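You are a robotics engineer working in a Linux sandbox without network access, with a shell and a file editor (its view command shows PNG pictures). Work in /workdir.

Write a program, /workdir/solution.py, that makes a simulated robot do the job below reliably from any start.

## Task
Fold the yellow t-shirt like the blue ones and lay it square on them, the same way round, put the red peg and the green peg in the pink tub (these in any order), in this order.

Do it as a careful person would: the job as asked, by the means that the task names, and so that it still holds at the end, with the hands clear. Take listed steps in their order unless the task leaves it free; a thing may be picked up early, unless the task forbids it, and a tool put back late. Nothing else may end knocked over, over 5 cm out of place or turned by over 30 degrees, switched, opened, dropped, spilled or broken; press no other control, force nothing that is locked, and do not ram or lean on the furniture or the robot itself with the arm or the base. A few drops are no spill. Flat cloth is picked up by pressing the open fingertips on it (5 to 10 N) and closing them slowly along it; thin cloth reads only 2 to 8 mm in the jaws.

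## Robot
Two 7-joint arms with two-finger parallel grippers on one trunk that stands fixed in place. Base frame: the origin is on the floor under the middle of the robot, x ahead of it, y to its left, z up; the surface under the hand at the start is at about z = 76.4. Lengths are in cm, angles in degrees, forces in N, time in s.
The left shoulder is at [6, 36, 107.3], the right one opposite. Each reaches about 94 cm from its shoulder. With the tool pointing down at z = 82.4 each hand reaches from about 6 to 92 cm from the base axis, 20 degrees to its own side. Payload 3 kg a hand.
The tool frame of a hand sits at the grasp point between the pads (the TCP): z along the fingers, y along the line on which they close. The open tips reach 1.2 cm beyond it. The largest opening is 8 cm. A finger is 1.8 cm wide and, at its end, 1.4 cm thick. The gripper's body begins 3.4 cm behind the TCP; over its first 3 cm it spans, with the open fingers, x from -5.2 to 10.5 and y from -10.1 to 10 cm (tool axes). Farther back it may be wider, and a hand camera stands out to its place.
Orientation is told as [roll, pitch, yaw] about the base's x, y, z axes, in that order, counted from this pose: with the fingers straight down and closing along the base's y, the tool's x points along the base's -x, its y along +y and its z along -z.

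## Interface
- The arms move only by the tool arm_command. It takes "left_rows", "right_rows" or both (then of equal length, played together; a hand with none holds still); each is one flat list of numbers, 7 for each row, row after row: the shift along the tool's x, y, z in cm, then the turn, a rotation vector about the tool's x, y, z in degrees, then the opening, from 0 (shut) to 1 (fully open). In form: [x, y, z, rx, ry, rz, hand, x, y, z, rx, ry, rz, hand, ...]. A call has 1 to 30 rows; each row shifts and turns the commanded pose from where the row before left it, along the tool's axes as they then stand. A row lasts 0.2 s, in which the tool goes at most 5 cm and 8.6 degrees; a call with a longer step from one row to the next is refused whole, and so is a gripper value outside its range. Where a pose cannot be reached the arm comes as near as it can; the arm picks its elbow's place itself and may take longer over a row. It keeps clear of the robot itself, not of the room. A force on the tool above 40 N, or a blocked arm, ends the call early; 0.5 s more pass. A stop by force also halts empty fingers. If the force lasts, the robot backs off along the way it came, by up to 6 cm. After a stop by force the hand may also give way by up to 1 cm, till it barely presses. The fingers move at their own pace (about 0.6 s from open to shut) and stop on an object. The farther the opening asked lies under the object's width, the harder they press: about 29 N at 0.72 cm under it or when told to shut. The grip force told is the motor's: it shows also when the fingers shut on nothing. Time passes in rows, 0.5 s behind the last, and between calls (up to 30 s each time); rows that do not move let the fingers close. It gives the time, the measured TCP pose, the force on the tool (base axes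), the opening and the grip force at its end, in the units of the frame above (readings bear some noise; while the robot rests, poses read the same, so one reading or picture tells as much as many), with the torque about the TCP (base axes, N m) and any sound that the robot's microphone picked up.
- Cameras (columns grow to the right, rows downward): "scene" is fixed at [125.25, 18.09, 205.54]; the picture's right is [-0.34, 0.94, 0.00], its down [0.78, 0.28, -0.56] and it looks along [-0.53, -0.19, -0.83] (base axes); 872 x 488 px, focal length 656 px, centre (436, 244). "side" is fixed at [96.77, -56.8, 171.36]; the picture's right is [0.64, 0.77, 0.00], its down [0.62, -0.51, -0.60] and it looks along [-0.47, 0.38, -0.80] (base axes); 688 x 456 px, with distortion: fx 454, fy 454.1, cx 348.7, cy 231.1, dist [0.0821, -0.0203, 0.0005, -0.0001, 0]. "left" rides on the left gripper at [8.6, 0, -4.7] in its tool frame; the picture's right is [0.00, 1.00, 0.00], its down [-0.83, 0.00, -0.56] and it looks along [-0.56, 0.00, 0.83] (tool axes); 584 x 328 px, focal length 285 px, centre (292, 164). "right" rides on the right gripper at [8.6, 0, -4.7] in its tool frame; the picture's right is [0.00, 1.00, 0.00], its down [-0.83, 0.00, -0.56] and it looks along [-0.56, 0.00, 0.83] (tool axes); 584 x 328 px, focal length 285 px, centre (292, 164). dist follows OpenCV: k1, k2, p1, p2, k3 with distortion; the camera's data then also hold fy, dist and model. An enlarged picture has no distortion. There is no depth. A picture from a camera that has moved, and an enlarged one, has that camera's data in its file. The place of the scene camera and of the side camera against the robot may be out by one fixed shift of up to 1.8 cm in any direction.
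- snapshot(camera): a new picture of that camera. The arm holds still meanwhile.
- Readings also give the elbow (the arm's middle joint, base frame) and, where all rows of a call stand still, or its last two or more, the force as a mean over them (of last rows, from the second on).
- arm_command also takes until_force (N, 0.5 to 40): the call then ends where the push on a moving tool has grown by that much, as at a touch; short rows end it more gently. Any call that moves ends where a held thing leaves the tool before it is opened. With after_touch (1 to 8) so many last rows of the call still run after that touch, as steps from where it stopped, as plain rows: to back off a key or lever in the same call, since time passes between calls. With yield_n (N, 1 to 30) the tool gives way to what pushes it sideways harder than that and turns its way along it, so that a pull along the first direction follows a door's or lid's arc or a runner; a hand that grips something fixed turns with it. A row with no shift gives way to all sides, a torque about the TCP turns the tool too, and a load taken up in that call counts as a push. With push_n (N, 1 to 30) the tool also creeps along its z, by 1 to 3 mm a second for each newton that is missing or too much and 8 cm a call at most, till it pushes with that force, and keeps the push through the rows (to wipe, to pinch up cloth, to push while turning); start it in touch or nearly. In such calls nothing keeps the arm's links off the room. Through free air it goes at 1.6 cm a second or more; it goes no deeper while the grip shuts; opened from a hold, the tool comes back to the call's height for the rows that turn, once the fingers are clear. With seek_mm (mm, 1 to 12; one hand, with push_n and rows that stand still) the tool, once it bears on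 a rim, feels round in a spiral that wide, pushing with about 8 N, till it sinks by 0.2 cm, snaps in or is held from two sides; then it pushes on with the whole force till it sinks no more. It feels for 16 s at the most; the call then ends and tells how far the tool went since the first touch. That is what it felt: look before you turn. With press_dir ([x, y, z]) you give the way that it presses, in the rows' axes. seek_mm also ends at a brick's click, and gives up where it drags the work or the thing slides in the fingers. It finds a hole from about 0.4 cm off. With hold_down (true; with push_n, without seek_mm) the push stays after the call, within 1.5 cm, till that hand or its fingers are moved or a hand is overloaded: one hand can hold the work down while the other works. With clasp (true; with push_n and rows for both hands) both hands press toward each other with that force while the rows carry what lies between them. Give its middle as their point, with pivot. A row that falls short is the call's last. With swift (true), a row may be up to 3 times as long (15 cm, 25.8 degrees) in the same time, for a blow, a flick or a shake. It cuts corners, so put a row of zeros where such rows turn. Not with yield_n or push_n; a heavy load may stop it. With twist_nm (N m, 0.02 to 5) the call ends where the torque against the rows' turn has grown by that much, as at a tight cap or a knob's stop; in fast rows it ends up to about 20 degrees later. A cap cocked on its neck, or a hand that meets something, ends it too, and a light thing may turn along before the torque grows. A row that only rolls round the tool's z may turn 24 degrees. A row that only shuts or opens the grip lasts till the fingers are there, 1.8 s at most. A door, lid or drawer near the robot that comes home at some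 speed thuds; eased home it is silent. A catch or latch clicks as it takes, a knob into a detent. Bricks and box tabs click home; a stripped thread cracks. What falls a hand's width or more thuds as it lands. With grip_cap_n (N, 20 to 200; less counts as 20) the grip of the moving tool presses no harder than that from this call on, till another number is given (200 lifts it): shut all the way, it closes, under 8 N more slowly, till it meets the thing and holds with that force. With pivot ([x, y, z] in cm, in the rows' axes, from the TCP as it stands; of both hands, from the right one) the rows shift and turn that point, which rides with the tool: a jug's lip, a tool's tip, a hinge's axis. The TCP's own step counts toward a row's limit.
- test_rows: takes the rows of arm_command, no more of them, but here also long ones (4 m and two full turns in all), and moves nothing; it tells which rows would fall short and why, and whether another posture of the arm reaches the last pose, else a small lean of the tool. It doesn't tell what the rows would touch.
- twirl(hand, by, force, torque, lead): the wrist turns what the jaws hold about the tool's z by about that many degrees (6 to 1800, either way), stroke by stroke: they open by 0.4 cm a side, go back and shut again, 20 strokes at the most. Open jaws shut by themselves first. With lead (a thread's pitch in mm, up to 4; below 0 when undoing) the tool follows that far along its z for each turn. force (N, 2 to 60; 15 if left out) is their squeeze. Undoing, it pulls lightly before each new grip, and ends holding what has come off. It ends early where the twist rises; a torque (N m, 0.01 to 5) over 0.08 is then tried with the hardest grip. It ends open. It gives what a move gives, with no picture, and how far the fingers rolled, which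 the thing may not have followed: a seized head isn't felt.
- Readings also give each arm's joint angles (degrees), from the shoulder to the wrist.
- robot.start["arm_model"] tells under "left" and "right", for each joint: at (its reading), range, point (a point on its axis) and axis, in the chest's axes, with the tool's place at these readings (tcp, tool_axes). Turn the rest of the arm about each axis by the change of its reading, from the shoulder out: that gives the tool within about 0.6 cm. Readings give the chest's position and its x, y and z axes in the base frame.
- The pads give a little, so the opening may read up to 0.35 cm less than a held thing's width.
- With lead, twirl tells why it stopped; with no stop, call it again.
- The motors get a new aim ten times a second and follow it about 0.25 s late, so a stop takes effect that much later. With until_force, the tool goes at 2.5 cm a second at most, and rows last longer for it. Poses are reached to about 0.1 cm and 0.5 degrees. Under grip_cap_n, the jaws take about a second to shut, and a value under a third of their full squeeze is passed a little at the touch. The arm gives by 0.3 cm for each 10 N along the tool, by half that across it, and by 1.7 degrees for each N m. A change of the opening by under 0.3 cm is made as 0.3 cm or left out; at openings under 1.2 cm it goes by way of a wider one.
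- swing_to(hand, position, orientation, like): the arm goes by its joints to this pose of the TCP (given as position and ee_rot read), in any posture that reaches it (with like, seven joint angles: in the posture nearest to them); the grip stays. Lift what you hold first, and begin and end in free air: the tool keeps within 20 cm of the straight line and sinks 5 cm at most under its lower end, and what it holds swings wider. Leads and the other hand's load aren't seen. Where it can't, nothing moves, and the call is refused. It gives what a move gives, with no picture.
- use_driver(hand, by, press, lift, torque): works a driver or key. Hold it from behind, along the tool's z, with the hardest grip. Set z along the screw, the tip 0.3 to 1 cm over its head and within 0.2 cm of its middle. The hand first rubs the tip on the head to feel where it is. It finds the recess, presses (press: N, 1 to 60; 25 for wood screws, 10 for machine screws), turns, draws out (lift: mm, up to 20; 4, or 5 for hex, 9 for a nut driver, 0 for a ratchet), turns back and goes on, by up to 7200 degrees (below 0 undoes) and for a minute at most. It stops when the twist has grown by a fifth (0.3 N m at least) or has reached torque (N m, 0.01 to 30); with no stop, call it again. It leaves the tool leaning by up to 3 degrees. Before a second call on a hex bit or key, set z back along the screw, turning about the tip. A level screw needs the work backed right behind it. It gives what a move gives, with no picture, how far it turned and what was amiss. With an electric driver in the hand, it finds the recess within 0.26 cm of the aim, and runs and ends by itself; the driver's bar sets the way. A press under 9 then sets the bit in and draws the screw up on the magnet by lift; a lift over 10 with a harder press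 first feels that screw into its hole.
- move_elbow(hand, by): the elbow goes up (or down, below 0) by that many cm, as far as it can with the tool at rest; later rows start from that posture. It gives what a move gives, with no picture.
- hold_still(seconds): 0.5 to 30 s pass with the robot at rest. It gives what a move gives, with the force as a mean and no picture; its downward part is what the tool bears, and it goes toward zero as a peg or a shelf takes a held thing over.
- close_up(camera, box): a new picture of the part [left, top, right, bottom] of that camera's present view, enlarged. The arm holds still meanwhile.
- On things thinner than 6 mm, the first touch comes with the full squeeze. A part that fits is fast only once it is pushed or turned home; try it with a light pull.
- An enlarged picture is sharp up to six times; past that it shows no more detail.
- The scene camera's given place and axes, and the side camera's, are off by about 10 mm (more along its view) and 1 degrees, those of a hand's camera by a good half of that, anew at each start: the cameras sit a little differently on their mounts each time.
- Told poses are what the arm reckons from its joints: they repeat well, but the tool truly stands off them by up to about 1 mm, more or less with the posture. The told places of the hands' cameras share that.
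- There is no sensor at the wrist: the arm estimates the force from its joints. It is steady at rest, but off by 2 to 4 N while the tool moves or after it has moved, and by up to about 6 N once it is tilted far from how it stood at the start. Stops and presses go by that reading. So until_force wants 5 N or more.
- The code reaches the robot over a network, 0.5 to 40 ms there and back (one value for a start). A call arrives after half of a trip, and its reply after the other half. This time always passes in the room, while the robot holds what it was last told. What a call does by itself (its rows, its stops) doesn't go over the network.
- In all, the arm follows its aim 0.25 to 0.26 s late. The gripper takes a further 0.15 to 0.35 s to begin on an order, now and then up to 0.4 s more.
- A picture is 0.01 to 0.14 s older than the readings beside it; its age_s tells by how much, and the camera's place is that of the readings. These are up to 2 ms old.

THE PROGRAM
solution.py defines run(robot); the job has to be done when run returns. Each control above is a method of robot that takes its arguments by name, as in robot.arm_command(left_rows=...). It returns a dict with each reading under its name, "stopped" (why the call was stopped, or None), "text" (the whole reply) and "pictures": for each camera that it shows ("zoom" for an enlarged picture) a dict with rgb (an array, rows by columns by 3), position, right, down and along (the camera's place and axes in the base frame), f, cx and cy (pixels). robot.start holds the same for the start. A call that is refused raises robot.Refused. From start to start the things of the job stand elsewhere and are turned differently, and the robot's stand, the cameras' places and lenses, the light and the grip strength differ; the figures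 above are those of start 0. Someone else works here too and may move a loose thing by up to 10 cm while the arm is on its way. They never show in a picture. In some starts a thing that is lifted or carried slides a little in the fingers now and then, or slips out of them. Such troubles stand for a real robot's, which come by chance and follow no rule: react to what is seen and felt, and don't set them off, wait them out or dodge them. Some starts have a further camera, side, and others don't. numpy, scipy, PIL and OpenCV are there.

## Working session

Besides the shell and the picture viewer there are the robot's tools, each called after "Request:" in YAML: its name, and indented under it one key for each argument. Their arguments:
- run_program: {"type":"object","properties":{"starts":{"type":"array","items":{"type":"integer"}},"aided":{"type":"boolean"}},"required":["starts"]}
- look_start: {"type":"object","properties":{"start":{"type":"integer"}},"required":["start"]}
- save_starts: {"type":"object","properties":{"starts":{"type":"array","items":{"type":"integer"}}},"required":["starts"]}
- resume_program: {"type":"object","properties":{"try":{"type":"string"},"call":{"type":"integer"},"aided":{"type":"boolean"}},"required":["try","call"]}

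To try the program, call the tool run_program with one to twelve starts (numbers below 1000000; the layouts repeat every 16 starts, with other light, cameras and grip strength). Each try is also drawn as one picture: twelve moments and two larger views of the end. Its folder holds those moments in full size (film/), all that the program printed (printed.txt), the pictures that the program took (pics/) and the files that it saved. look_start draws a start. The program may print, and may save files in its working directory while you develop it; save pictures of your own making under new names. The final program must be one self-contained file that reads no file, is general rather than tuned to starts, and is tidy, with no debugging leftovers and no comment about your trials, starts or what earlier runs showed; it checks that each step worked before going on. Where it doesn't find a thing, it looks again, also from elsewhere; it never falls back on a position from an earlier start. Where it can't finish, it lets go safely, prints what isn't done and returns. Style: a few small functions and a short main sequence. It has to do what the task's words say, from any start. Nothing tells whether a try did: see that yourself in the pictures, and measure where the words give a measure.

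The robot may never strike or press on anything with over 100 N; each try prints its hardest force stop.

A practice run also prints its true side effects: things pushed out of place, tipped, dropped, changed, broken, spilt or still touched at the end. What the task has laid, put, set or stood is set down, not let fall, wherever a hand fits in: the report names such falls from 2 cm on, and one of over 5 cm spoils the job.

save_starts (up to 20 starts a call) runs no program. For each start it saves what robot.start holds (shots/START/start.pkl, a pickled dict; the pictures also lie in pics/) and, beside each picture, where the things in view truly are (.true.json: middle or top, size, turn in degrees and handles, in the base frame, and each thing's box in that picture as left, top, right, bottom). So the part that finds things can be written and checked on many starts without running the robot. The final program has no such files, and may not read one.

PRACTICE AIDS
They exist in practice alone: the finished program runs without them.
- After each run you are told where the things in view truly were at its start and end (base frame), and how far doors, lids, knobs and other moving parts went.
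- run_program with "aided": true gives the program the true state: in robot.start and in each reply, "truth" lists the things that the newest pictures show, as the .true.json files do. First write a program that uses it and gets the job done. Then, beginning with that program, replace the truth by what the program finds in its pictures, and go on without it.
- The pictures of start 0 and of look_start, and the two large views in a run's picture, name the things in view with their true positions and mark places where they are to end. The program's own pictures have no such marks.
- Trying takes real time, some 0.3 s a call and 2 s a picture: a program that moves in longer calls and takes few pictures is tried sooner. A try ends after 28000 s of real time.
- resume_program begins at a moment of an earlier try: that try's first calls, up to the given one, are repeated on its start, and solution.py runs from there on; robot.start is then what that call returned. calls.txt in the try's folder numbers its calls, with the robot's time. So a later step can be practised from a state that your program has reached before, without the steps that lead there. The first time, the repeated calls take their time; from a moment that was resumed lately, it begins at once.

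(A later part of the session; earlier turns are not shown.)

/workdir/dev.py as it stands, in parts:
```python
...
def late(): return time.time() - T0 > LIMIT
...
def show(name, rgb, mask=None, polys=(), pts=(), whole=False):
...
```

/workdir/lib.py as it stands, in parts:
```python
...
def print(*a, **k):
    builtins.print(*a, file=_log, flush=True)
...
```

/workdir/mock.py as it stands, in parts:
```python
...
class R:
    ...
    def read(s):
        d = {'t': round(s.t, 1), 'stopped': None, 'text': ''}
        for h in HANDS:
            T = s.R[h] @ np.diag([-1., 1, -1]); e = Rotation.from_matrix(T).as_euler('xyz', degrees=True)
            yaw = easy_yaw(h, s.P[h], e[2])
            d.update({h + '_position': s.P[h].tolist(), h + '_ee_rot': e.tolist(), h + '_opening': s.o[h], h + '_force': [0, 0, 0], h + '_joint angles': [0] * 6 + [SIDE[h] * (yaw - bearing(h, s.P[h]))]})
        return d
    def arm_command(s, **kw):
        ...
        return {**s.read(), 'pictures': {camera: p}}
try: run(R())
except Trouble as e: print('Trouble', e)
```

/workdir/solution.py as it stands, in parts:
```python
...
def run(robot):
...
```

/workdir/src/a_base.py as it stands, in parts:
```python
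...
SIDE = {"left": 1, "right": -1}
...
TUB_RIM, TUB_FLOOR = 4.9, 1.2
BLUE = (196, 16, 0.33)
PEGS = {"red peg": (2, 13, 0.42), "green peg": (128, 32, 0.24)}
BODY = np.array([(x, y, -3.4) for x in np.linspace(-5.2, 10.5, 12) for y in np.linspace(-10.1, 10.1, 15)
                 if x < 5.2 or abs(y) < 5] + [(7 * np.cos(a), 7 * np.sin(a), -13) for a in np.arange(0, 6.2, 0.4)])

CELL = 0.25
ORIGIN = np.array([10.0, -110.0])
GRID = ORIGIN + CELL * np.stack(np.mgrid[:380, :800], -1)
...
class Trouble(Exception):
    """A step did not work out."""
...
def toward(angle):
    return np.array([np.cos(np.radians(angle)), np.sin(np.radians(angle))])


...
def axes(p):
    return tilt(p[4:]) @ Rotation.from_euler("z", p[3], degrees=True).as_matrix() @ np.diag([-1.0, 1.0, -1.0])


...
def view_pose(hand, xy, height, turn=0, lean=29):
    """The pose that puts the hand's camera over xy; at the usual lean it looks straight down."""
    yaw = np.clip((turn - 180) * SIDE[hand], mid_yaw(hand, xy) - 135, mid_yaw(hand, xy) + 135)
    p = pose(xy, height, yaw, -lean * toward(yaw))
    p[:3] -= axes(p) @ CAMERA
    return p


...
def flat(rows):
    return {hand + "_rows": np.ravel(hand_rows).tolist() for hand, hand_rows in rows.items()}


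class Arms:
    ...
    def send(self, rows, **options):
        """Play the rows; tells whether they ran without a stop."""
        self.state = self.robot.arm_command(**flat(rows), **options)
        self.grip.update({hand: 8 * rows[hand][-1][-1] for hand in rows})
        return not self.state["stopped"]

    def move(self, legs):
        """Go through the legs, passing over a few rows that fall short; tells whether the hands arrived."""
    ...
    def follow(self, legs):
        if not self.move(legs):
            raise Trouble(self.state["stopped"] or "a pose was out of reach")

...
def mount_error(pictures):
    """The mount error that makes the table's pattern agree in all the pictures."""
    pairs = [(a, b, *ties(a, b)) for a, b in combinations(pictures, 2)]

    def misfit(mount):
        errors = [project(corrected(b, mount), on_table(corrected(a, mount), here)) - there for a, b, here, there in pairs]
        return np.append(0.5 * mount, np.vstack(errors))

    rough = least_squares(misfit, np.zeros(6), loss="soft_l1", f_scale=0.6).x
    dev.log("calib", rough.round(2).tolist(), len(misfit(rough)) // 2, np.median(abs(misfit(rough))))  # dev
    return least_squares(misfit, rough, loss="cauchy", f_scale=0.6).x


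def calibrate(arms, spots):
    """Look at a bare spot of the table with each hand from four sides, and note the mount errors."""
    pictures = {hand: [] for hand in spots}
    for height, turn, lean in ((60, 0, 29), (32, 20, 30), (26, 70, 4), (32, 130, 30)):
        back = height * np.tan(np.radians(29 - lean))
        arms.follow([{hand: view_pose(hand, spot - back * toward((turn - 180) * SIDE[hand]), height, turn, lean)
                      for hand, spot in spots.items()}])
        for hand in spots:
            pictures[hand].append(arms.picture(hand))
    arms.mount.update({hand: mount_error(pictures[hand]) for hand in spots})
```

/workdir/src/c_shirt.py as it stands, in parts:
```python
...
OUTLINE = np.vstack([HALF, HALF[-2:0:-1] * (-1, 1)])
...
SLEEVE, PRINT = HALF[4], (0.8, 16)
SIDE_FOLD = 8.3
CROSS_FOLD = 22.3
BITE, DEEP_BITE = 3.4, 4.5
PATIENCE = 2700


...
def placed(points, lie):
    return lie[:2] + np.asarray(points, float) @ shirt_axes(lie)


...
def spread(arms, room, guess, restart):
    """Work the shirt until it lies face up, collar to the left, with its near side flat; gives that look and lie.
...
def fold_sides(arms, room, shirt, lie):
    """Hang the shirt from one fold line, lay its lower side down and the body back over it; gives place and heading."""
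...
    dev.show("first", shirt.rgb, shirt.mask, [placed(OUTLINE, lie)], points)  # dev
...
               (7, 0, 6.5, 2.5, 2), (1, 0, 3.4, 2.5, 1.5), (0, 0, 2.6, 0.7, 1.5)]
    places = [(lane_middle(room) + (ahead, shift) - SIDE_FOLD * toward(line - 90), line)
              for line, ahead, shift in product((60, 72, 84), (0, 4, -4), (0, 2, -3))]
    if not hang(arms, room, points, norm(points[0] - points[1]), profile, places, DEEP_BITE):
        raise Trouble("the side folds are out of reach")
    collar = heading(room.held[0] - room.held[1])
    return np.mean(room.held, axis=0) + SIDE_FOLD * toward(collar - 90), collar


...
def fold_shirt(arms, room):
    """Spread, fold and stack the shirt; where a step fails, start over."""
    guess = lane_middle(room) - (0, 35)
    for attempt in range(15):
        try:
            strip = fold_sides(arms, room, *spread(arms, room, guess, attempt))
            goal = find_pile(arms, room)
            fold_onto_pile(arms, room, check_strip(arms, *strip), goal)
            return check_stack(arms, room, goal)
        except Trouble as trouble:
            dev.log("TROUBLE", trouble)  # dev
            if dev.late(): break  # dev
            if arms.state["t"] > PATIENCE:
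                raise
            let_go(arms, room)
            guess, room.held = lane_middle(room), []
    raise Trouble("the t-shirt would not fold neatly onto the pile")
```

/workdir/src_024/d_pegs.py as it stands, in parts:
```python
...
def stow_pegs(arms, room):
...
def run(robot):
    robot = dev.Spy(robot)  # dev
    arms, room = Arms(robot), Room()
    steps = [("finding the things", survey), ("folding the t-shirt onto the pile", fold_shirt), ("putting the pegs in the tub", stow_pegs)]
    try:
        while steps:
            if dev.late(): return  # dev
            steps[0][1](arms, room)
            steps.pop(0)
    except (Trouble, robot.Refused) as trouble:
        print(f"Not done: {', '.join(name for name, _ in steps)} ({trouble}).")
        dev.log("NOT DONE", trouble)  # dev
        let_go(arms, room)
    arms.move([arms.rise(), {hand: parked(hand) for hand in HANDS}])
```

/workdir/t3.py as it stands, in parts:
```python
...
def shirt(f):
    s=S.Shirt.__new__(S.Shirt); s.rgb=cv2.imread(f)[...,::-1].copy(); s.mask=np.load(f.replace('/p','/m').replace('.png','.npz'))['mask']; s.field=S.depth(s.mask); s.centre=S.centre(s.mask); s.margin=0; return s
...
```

```bash
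cd /workdir && python3 - <<'E'
def sub(f,a,b):
    s=open(f).read(); assert s.count(a)==1,(f,a,s.count(a)); open(f,'w').write(s.replace(a,b))
A,B,C,D='src/a_base.py','src/b_room.py','src/c_shirt.py','src/d_pegs.py'
sub(A,"""        arms.follow([{hand: view_pose(hand, spot - back * toward((turn - 180) * SIDE[hand]), height, turn, lean)
                      for hand, spot in spots.items()}])""","""        arms.move([{hand: view_pose(hand, spot - back * toward((turn - 180) * SIDE[hand]), height, turn, lean)
                    for hand, spot in spots.items()}])""")
sub(A,"""        self.state = self.robot.arm_command(**flat(rows), **options)
""","""        try:
            self.state = self.robot.arm_command(**flat(rows), **options)
        except self.robot.Refused as refusal:
            raise Trouble(f"a move was refused: {refusal}") from refusal
""")
sub(D,"    except (Trouble, robot.Refused) as trouble:","    except Trouble as trouble:")
sub(D,'''        if dev.late(): return  # dev
''','''        if dev.late(): return  # dev
''') if False else None
E
python3 build.py final && cp solution.py final_025.py && python3 -m pyflakes solution.py 2>/dev/null; awk 'length>140' solution.py; grep -n -i -E "dev|debug|trial|start " solution.py | head; sed -n '/def slack/,$p' solution.py
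```

```text
982 lines
575:    score, *start = max(fits)
772:            tip = shirt.tips()[restart % len(shirt.tips())]
783:        trails, turnovers, restart = trails + 1, 0, 0
854:    """Spread, fold and stack the shirt; where a step fails, start over."""
def slack(arms):
    """How much the checks are relaxed once the shirt has taken long."""
    return np.clip((arms.state["t"] - 600) / 2000, 0, 0.8)


def spread(arms, room, guess, restart):
    """Work the shirt until it lies face up, collar to the left, with its near side flat; gives that look and lie.

    Trailing brings two opposite corners to the ends, holding those shows one side, and holding that side flattens it.
    """
    trails = turnovers = 0
    while arms.state["t"] < PATIENCE:
        shirt, guess = Shirt(arms, guess), lane_middle(room)
        if room.height(shirt.centre)[0] > 3:
            shirt = Shirt(arms, shirt.centre, on_pile=True)
        score, lie = shirt.sides()[0]
        offset = norm(shirt.print_offset(lie))
        face_up = score > 0.72 and shirt.misfit(lie) < 2.2 and offset < 7 and shirt_axes(lie)[0, 0] < 0
        if abs(shirt.centre[1] - room.lane) > 22:
            tip = min(shirt.tips(), key=lambda tip: abs(tip[1] - room.lane))
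        elif restart:
            tip = shirt.tips()[restart % len(shirt.tips())]
        elif face_up and lie[3] > 0 and offset < 2.2 + slack(arms):
            return shirt, lie
        elif face_up or score > 0.65 and (lie[3] < 0 or turnovers > 3):
            tip, trails = placed(SLEEVE, lie), 2
        elif score > 0.65 and hold_side(arms, room, shirt, lie) or hold_tips(arms, room, shirt, (44, 44, 38, 34)[min(trails, 3)]):
            trails, turnovers = 0, turnovers + 1
            continue
        else:
            tip = shirt.free_tip(room.held or [shirt.centre])
        shake_out(arms, room, shirt, tip)
        trails, turnovers, restart = trails + 1, 0, 0
    raise Trouble("the t-shirt would not lie flat")


# ---------------------------------------------------------------- folding

def fold_sides(arms, room, shirt, lie):
    """Hang the shirt from one fold line, lay its lower side down and the body back over it; gives place and heading."""
    points = placed([(SIDE_FOLD + 0.35, 4.3), (SIDE_FOLD + 0.35, 40.3)], lie)
    profile = [(1.7, -4.5, 38.5, 2.5, 4.8), (-4.3, -4.5, 37.5, 2.5, 2), (19, -4.5, 19, 2.5, 2.5),
               (7, 0, 6.5, 2.5, 2), (1, 0, 3.4, 2.5, 1.5), (0, 0, 2.6, 0.7, 1.5)]
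    places = [(lane_middle(room) + (ahead, shift) - SIDE_FOLD * toward(line - 90), line)
              for line, ahead, shift in product((60, 72, 84), (0, 4, -4), (0, 2, -3))]
    if not hang(arms, room, points, norm(points[0] - points[1]), profile, places, DEEP_BITE):
        raise Trouble("the side folds are out of reach")
    collar = heading(room.held[0] - room.held[1])
    return np.mean(room.held, axis=0) + SIDE_FOLD * toward(collar - 90), collar


def find_pile(arms, room):
    """The lie that the shirt is to have on the pile."""
    _, pile = find(arms, "blue pile", blue, room.pile, 45, PILE_HEIGHT)
    room.note("pile", pile, PILE_HEIGHT + 0.3)
    room.pile, long_side, _, _ = rectangle(pile)
    facing = wrap(long_side, 90)
    return np.array([*(room.pile + CROSS_FOLD / 2 * toward(facing)), facing, 1])


def check_strip(arms, guess, collar):
    """Make sure that the side folds are straight and even; gives the two points at which to take the strip."""
    shirt = Shirt(arms, guess)
    lie = shirt.strip_lie(collar)
    edges = shirt.edges(lie, (6, 13, CROSS_FOLD, 31, 39))
    points = placed([(across, CROSS_FOLD) for across in edges[2] + (-2.3, 2.3)], lie)
    if max(abs(edges - (SIDE_FOLD, -SIDE_FOLD)).max(), norm(shirt.print_offset(lie)) - 0.3) > 1.6 + slack(arms):
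        raise Trouble("the side folds came out crooked")
    return points


def fold_onto_pile(arms, room, points, lie):
    """Lift the strip by its middle, so that it hangs doubled, and lay it on the pile collar first."""
    top = PILE_HEIGHT + CROSS_FOLD
    profile = [(CROSS_FOLD - 4, 0, top + 2, 0.8, 3), (CROSS_FOLD, 0, top, 0.8, 0.8),
               (2.5, 0, PILE_HEIGHT + 4.2, 0.8, 2), (0, 0, PILE_HEIGHT + 3, 0.3, 1)]
    place = (placed((0, CROSS_FOLD - 1.5), lie), lie[2] + 90)
    if not hang(arms, room, points, norm(points[0] - points[1]), profile, [place], 5.5, top + 2, aparts=((14, 22), (19, 24), (19, 30))):
        raise Trouble("the pile is out of reach")


def overhang(arms, lie, side):
    """How far the shirt reaches out from the pile's middle, seen aslant from one side so that a dangling end shows."""
    rgb = plan_view(arms.look(placed((18 * side, CROSS_FOLD / 2), lie), 45), PILE_HEIGHT + 1)
    return (side * local(GRID[yellow(rgb)], lie)[:, 0]).max(initial=0)


def check_stack(arms, room, lie):
    """Make sure that the shirt covers the pile squarely, collar in the middle, with nothing sticking out."""
    shirt = Shirt(arms, room.pile, on_pile=True)
    edges, down = shirt.edges(lie, range(5, 21, 2)) * (1, -1), local(GRID[shirt.mask], lie)[:, 1]
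    sides = np.median(edges, axis=0)
    reach = np.array([overhang(arms, lie, side) for side in (1, -1)])
    errors = [*abs(edges - PILE_WIDTH / 2).ravel(), abs(down.min()), abs(down.max() - CROSS_FOLD - 0.3),
              PILE_WIDTH - sides.sum() - 0.3, np.maximum(reach, edges.max(0)).sum() - PILE_WIDTH - 0.4,
              *(reach - PILE_WIDTH / 2), *(reach - sides + 0.4), norm(shirt.print_offset(lie) - ((sides[0] - sides[1]) / 2, 0.5))]
    uncovered = coloured(shirt.rgb, *BLUE) & (shirt.field < -2.3 - slack(arms)) & (shirt.field > -8)
    if max(errors) > 1.8 + slack(arms) or blobs(uncovered, 4):
        raise Trouble("the t-shirt does not lie neatly on the pile")
    room.note("pile", shirt.mask, PILE_HEIGHT + 4)


def fold_shirt(arms, room):
    """Spread, fold and stack the shirt; where a step fails, start over."""
    guess = lane_middle(room) - (0, 35)
    for attempt in range(15):
        try:
            strip = fold_sides(arms, room, *spread(arms, room, guess, attempt))
            goal = find_pile(arms, room)
            fold_onto_pile(arms, room, check_strip(arms, *strip), goal)
            return check_stack(arms, room, goal)
        except Trouble as trouble:
            if arms.state["t"] > PATIENCE:
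                raise
            let_go(arms, room)
            guess, room.held = lane_middle(room), []
    raise Trouble("the t-shirt would not fold neatly onto the pile")


# ---------------------------------------------------------------- pegs

def peg_grasps(room, hand, mask, gap):
    """Paths to grasps across the peg whose fingers keep clear of its neighbours, the plainest first."""
    middle, angle, _, _ = rectangle(mask)
    floor = sample(room.heights["board"], middle)[0]
    options = product((0, 15, -15, 30, -30, 45, -45), (0, 12, -12, 24, -24, 34, -34), (0, 1, -1), (0, 180))
    for skew, lean, shift, flip in sorted(options, key=lambda o: abs(o[0]) + abs(o[1]) + 12 * abs(o[2])):
        yaw = easy_yaw(hand, middle, angle + flip + skew)
        grasp = pose(middle + shift * toward(angle), floor + TIP + 0.2, yaw, lean * toward(yaw))
        fingers = [grasp[:2] + along * toward(yaw) + side * (gap / 2 + out) * toward(yaw + 90)
                   for along, out, side in product((-0.9, 0.9), (0, 1.4), (1, -1))]
        if room.height(fingers, but=("board",)).max() < 0.5:
            yield route(hand, grasp, hover=2)


def take_peg(arms, room, name):
    """Pick the peg up; gives the hand, its grasp, and the way from there to the peg's middle along its yaw."""
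    place = room.pegs.get(name, room.tub)
    rgb, mask = find(arms, name, lambda rgb: peg(rgb, name, place), place, 26, 1.8)
    room.pegs[name] = centre(mask)
    room.heights.pop(name, None)
    for gap, hand in product((4, 2.9), by_distance(room.tub)):
        paths = choose(arms, room, {hand: peg_grasps(room, hand, mask, gap)})
        if paths:
            break
    else:
        raise Trouble(f"the {name} cannot be reached")
    grasp = paths[hand][-1]
    approach(arms, paths, gap)
    arms.touch(hand, drawn_back(grasp, -1.2))
    arms.jaws([hand], 0)
    grasp = arms.pose(hand)
    arms.follow([{hand: drawn_back(grasp, 6), "step": 2.5}])
    if not 0.7 < arms.opening(hand) < 2.6:
        raise Trouble(f"the {name} is not in the fingers")
    return hand, grasp, (rectangle(mask)[0] - grasp[:2]) @ toward(grasp[3])


def set_in_tub(arms, room, hand, grasp, offset):
    """Lower the held peg into the tub until it touches, across a peg that already lies there; else put it back."""
    slope = grasp[4:] @ toward(grasp[3])

    def paths():
        for share, yaw in product((1, 0.5, 0), sorted(range(-180, 180, 10), key=lambda yaw: -abs(wrap(yaw - room.last_peg, 180)))):
            lean = share * np.clip(slope, -12, 12) * toward(yaw)
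            low = eased(hand, pose(room.tub - offset * toward(yaw), TUB_FLOOR + TIP + 0.2, easy_yaw(hand, room.tub, yaw), lean), True)
            if abs(wrap(yaw - room.last_peg, 180)) > 45 or not share:
                yield [eased(hand, raised(arms.pose(hand), 13)), eased(hand, raised(low, 12)), raised(low, 8), low]

    chosen = choose(arms, room, {hand: paths()})
    if chosen:
        *way, low = chosen[hand]
        arms.follow([{hand: p} for p in way])
        arms.touch(hand, raised(low, TUB_FLOOR + TIP - 0.2))
        if arms.pose(hand)[2] < TABLE + TUB_RIM + 0.6 + abs(slope - low[4:] @ toward(low[3])) / 20:
            arms.release([hand], arms.opening(hand) + 1)
            room.last_peg = low[3]
            return
        arms.follow([{hand: p} for p in way[::-1]])
    arms.follow([{hand: drawn_back(grasp, 6)}, {hand: drawn_back(grasp, 0.2), "step": 1.5}])
    arms.release([hand], arms.opening(hand) + 1)


def pegs_in_tub(arms, room):
    """Look into the tub; gives the names of the pegs seen in it."""
    rgb, tub = find(arms, "pink tub", pink, room.pile if room.tub is None else room.tub, 26, TUB_RIM)
    room.tub = centre(tub)
    room.note("tub", tub, TUB_RIM, 0.25)
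    inside = norm(GRID - room.tub, axis=-1) < 3.8
    masks = {"red peg": coloured(rgb, 4, 11, 0.45), "green peg": rgb[..., 1] > rgb[..., 0]}
    areas = {name: (mask & inside).sum() * CELL ** 2 for name, mask in masks.items()}
    return [name for name in PEGS if areas[name] > 1]


def stow_pegs(arms, room):
    for attempt in range(10):
        stowed = pegs_in_tub(arms, room)
        left = [name for name in PEGS if name not in stowed]
        if not left:
            return
        try:
            set_in_tub(arms, room, *take_peg(arms, room, left[attempt // 3 % len(left)]))
        except Trouble as trouble:
            let_go(arms, room)
    raise Trouble("a peg would not go into the tub")


# ---------------------------------------------------------------- the job

def let_go(arms, room):
    """Bring down whatever the hands hold, open them and lift them clear."""
    holding = [hand for hand in HANDS if arms.grip[hand] == 0 and arms.opening(hand) >= 0.1]
    low = {}
    for hand in holding:
        p = arms.pose(hand)
        low[hand] = drawn_back(p, -max(0, min(room.clearance(p) - 2, p[2] - TABLE - room.height(p)[0] - 3)))
    if low:
        arms.move([low])
    arms.release(HANDS, 3.2)


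def run(robot):
    arms, room = Arms(robot), Room()
    steps = [("finding the things", survey), ("folding the t-shirt onto the pile", fold_shirt), ("putting the pegs in the tub", stow_pegs)]
    try:
        while steps:
            steps[0][1](arms, room)
            steps.pop(0)
    except Trouble as trouble:
        print(f"Not done: {', '.join(name for name, _ in steps)} ({trouble}).")
        let_go(arms, room)
    arms.move([arms.rise(), {hand: parked(hand) for hand in HANDS}])
```

```bash
cd /workdir && python3 - <<'E'
def sub(f,a,b):
    s=open(f).read(); assert s.count(a)==1,(f,a,s.count(a)); open(f,'w').write(s.replace(a,b))
A,B,C,D='src/a_base.py','src/b_room.py','src/c_shirt.py','src/d_pegs.py'
sub(C,'''        except Trouble as trouble:
            dev.log("TROUBLE", trouble)  # dev''','''        except Trouble:
            dev.log("TROUBLE", sys.exc_info()[1])  # dev''')
sub(D,'''        except Trouble as trouble:
            dev.log("TROUBLE", trouble)  # dev''','''        except Trouble:
            dev.log("TROUBLE", sys.exc_info()[1])  # dev''')
sub(C,"SIDE_FOLD = 8.3\nCROSS_FOLD = 22.3\nBITE, DEEP_BITE = 3.4, 4.5\nPATIENCE = 2700\n",
"SIDE_FOLD, CROSS_FOLD = 8.3, 22.3  # fold lines, from the middle and from the neck\nBITE, DEEP_BITE = 3.4, 4.5  # jaw openings with which a pinch begins\nPATIENCE = 2700  # seconds after which the shirt is given up\n")
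sub(A,"BLUE = (196, 16, 0.33)\n","BLUE = (196, 16, 0.33)  # hue, its spread, least saturation\n")
sub(A,"BODY = np.array([(x, y, -3.4)","# Points on the underside of the gripper's body, in tool axes.\nBODY = np.array([(x, y, -3.4)")
sub(A,"CELL = 0.25\n","# Pictures are redrawn as plan views on this grid; things out of sight are sought from the lookouts.\nCELL = 0.25\n")
sub(D,"def stow_pegs(arms, room):\n",'def stow_pegs(arms, room):\n    """Put pegs into the tub until both are seen in it."""\n')
sub(A,"    rough = least_squares(misfit, np.zeros(6)","    rough = least_squares(misfit, np.zeros(6)")
E
python3 build.py && (timeout 300 python3 mock.py 0; grep -E "plan|TROUBLE|NOT|UNWIND|stacked|strip" /tmp/mock/log.txt | cut -c1-170 | head -14); python3 build.py final && cp solution.py final_025.py && python3 - <<'E'
import ast,sys
src=open('/workdir/solution.py').read(); t=ast.parse(src)
names={n.id for n in ast.walk(t) if isinstance(n,ast.Name) and isinstance(n.ctx,ast.Load)}|{n.attr for n in ast.walk(t) if isinstance(n,ast.Attribute)}
for n in ast.walk(t):
    if isinstance(n,(ast.FunctionDef,ast.ClassDef)) and n.name not in names and n.name not in('run','__init__'): print('unused',n.name)
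    if isinstance(n,ast.FunctionDef):
        st={x.id for x in ast.walk(n) if isinstance(x,ast.Name) and isinstance(x.ctx,ast.Store)}|{a.arg for a in n.args.args}
        ld={x.id for x in ast.walk(n) if isinstance(x,ast.Name) and isinstance(x.ctx,ast.Load)}
        if st-ld-{'_','self'}: print(n.name,st-ld-{'_'})
for n in t.body:
    if isinstance(n,ast.Assign):
        for x in ast.walk(n.targets[0]):
            if isinstance(x,ast.Name) and x.id not in names: print('unused const',x.id)
E
```

```text
1015 lines
Not done: folding the t-shirt onto the pile, putting the pegs in the tub (the t-shirt would not lie flat).
   plan (0,) [('r', [52.0, -49.0, 79.0, -76.0, 0.0, 0.0], [53.0, 5.0, 80.0, 90.0, 0.0, 0.0])]
   plan (0, 0) [('l', [52.0, 4.0, 78.0, -92.0, -0.0, -0.0], [77.0, 8.0, 79.0, -90.0, 0.0, 0.0]), ('r', [51.0, -31.0, 78.0, 88.0, 0.0, 0.0], [77.0, -27.0, 79.0, 90.0, 0.0,
   plan (0, 0) [('l', [46.0, -14.0, 78.0, -35.0, 0.0, -0.0], [79.0, 6.0, 79.0, -90.0, 6.0, -2.0]), ('r', [71.0, -31.0, 78.0, 145.0, 0.0, 0.0], [79.0, -25.0, 79.0, 90.0, 0
   plan (0, 0) [('l', [55.0, 4.0, 78.0, -92.0, -0.0, -0.0], [79.0, 9.0, 79.0, -90.0, 2.0, -1.0]), ('r', [54.0, -31.0, 78.0, 88.0, 0.0, 0.0], [79.0, -28.0, 79.0, 90.0, 0.0
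   plan (0, 0) [('l', [59.0, 5.0, 78.0, -90.0, -0.0, -0.0], [65.0, 11.0, 79.0, -120.0, 0.0, 0.0]), ('r', [59.0, -31.0, 78.0, 90.0, 0.0, 0.0], [47.0, -21.0, 79.0, 60.0, -0
   strip [71.5  7.4 59.9  1. ] [[9.1, 9.1, 9.1, 9.1, 9.3], [-9.2, -9.2, -9.2, -9.1, -9.2]] print [-0.  -0.2] len 42.509185791015625
   [d08_strip]
   plan (0, 0) [('l', [54.0, -9.0, 78.0, -30.0, 12.0, -7.0], [44.0, 35.0, 84.0, -81.0, 4.0, -22.0]), ('r', [66.0, -15.0, 78.0, 150.0, -12.0, 7.0], [46.0, 21.0, 84.0, 99.0
   stacked [[7.4, 7.7, 8.0, 8.3, 8.7, 9.0, 9.3, 9.5], [8.8, 8.5, 8.2, 7.9, 7.6, 7.3, 6.9, 6.6]] down 1.0 21.7 print [ 1.  -0.4] reach [12. 11.] blue 0.0 worst 3.9 22
   [d11_stacked]
TROUBLE the t-shirt does not lie neatly on the pile
   plan (0,) [('r', [50.0, 26.0, 85.0, 41.0, 0.0, 0.0], [53.0, 5.0, 80.0, 90.0, 0.0, 0.0])]
   plan (0,) [('r', [50.0, 26.0, 85.0, 41.0, 0.0, 0.0], [53.0, 5.0, 80.0, 90.0, 0.0, 0.0])]
   plan (0,) [('r', [50.0, 26.0, 85.0, 41.0, 0.0, 0.0], [53.0, 5.0, 80.0, 90.0, 0.0, 0.0])]
984 lines
fold_sides {'shirt'}
```

```bash
cd /workdir && python3 - <<'E'
def sub(f,a,b):
    s=open(f).read(); assert s.count(a)==1,(f,a,s.count(a)); open(f,'w').write(s.replace(a,b))
C='src/c_shirt.py'
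sub(C,"            return shirt, lie\n",'            dev.show("first", shirt.rgb, shirt.mask, [placed(OUTLINE, lie)])  # dev\n            return lie\n')
sub(C,'''    dev.show("first", shirt.rgb, shirt.mask, [placed(OUTLINE, lie)], points)  # dev\n''','')
sub(C,"def fold_sides(arms, room, shirt, lie):","def fold_sides(arms, room, lie):")
sub(C,"fold_sides(arms, room, *spread(","fold_sides(arms, room, spread(")
sub(C,"with its near side flat; gives that look and lie.","with its near side flat; gives that lie.")
E
python3 build.py final && cp solution.py final_025.py && cat > mock2.py <<'E'
# mock with the stack check skipped, to run the final file through to the pegs
import re
s=open('/workdir/mock.py').read().replace("try: run(R())","S.check_stack = lambda *a: print('stacked')\ntry: run(R())")
exec(s)
E
timeout 500 python3 mock2.py 0
```

```text
984 lines
stacked
Not done: putting the pegs in the tub (a peg would not go into the tub).
```

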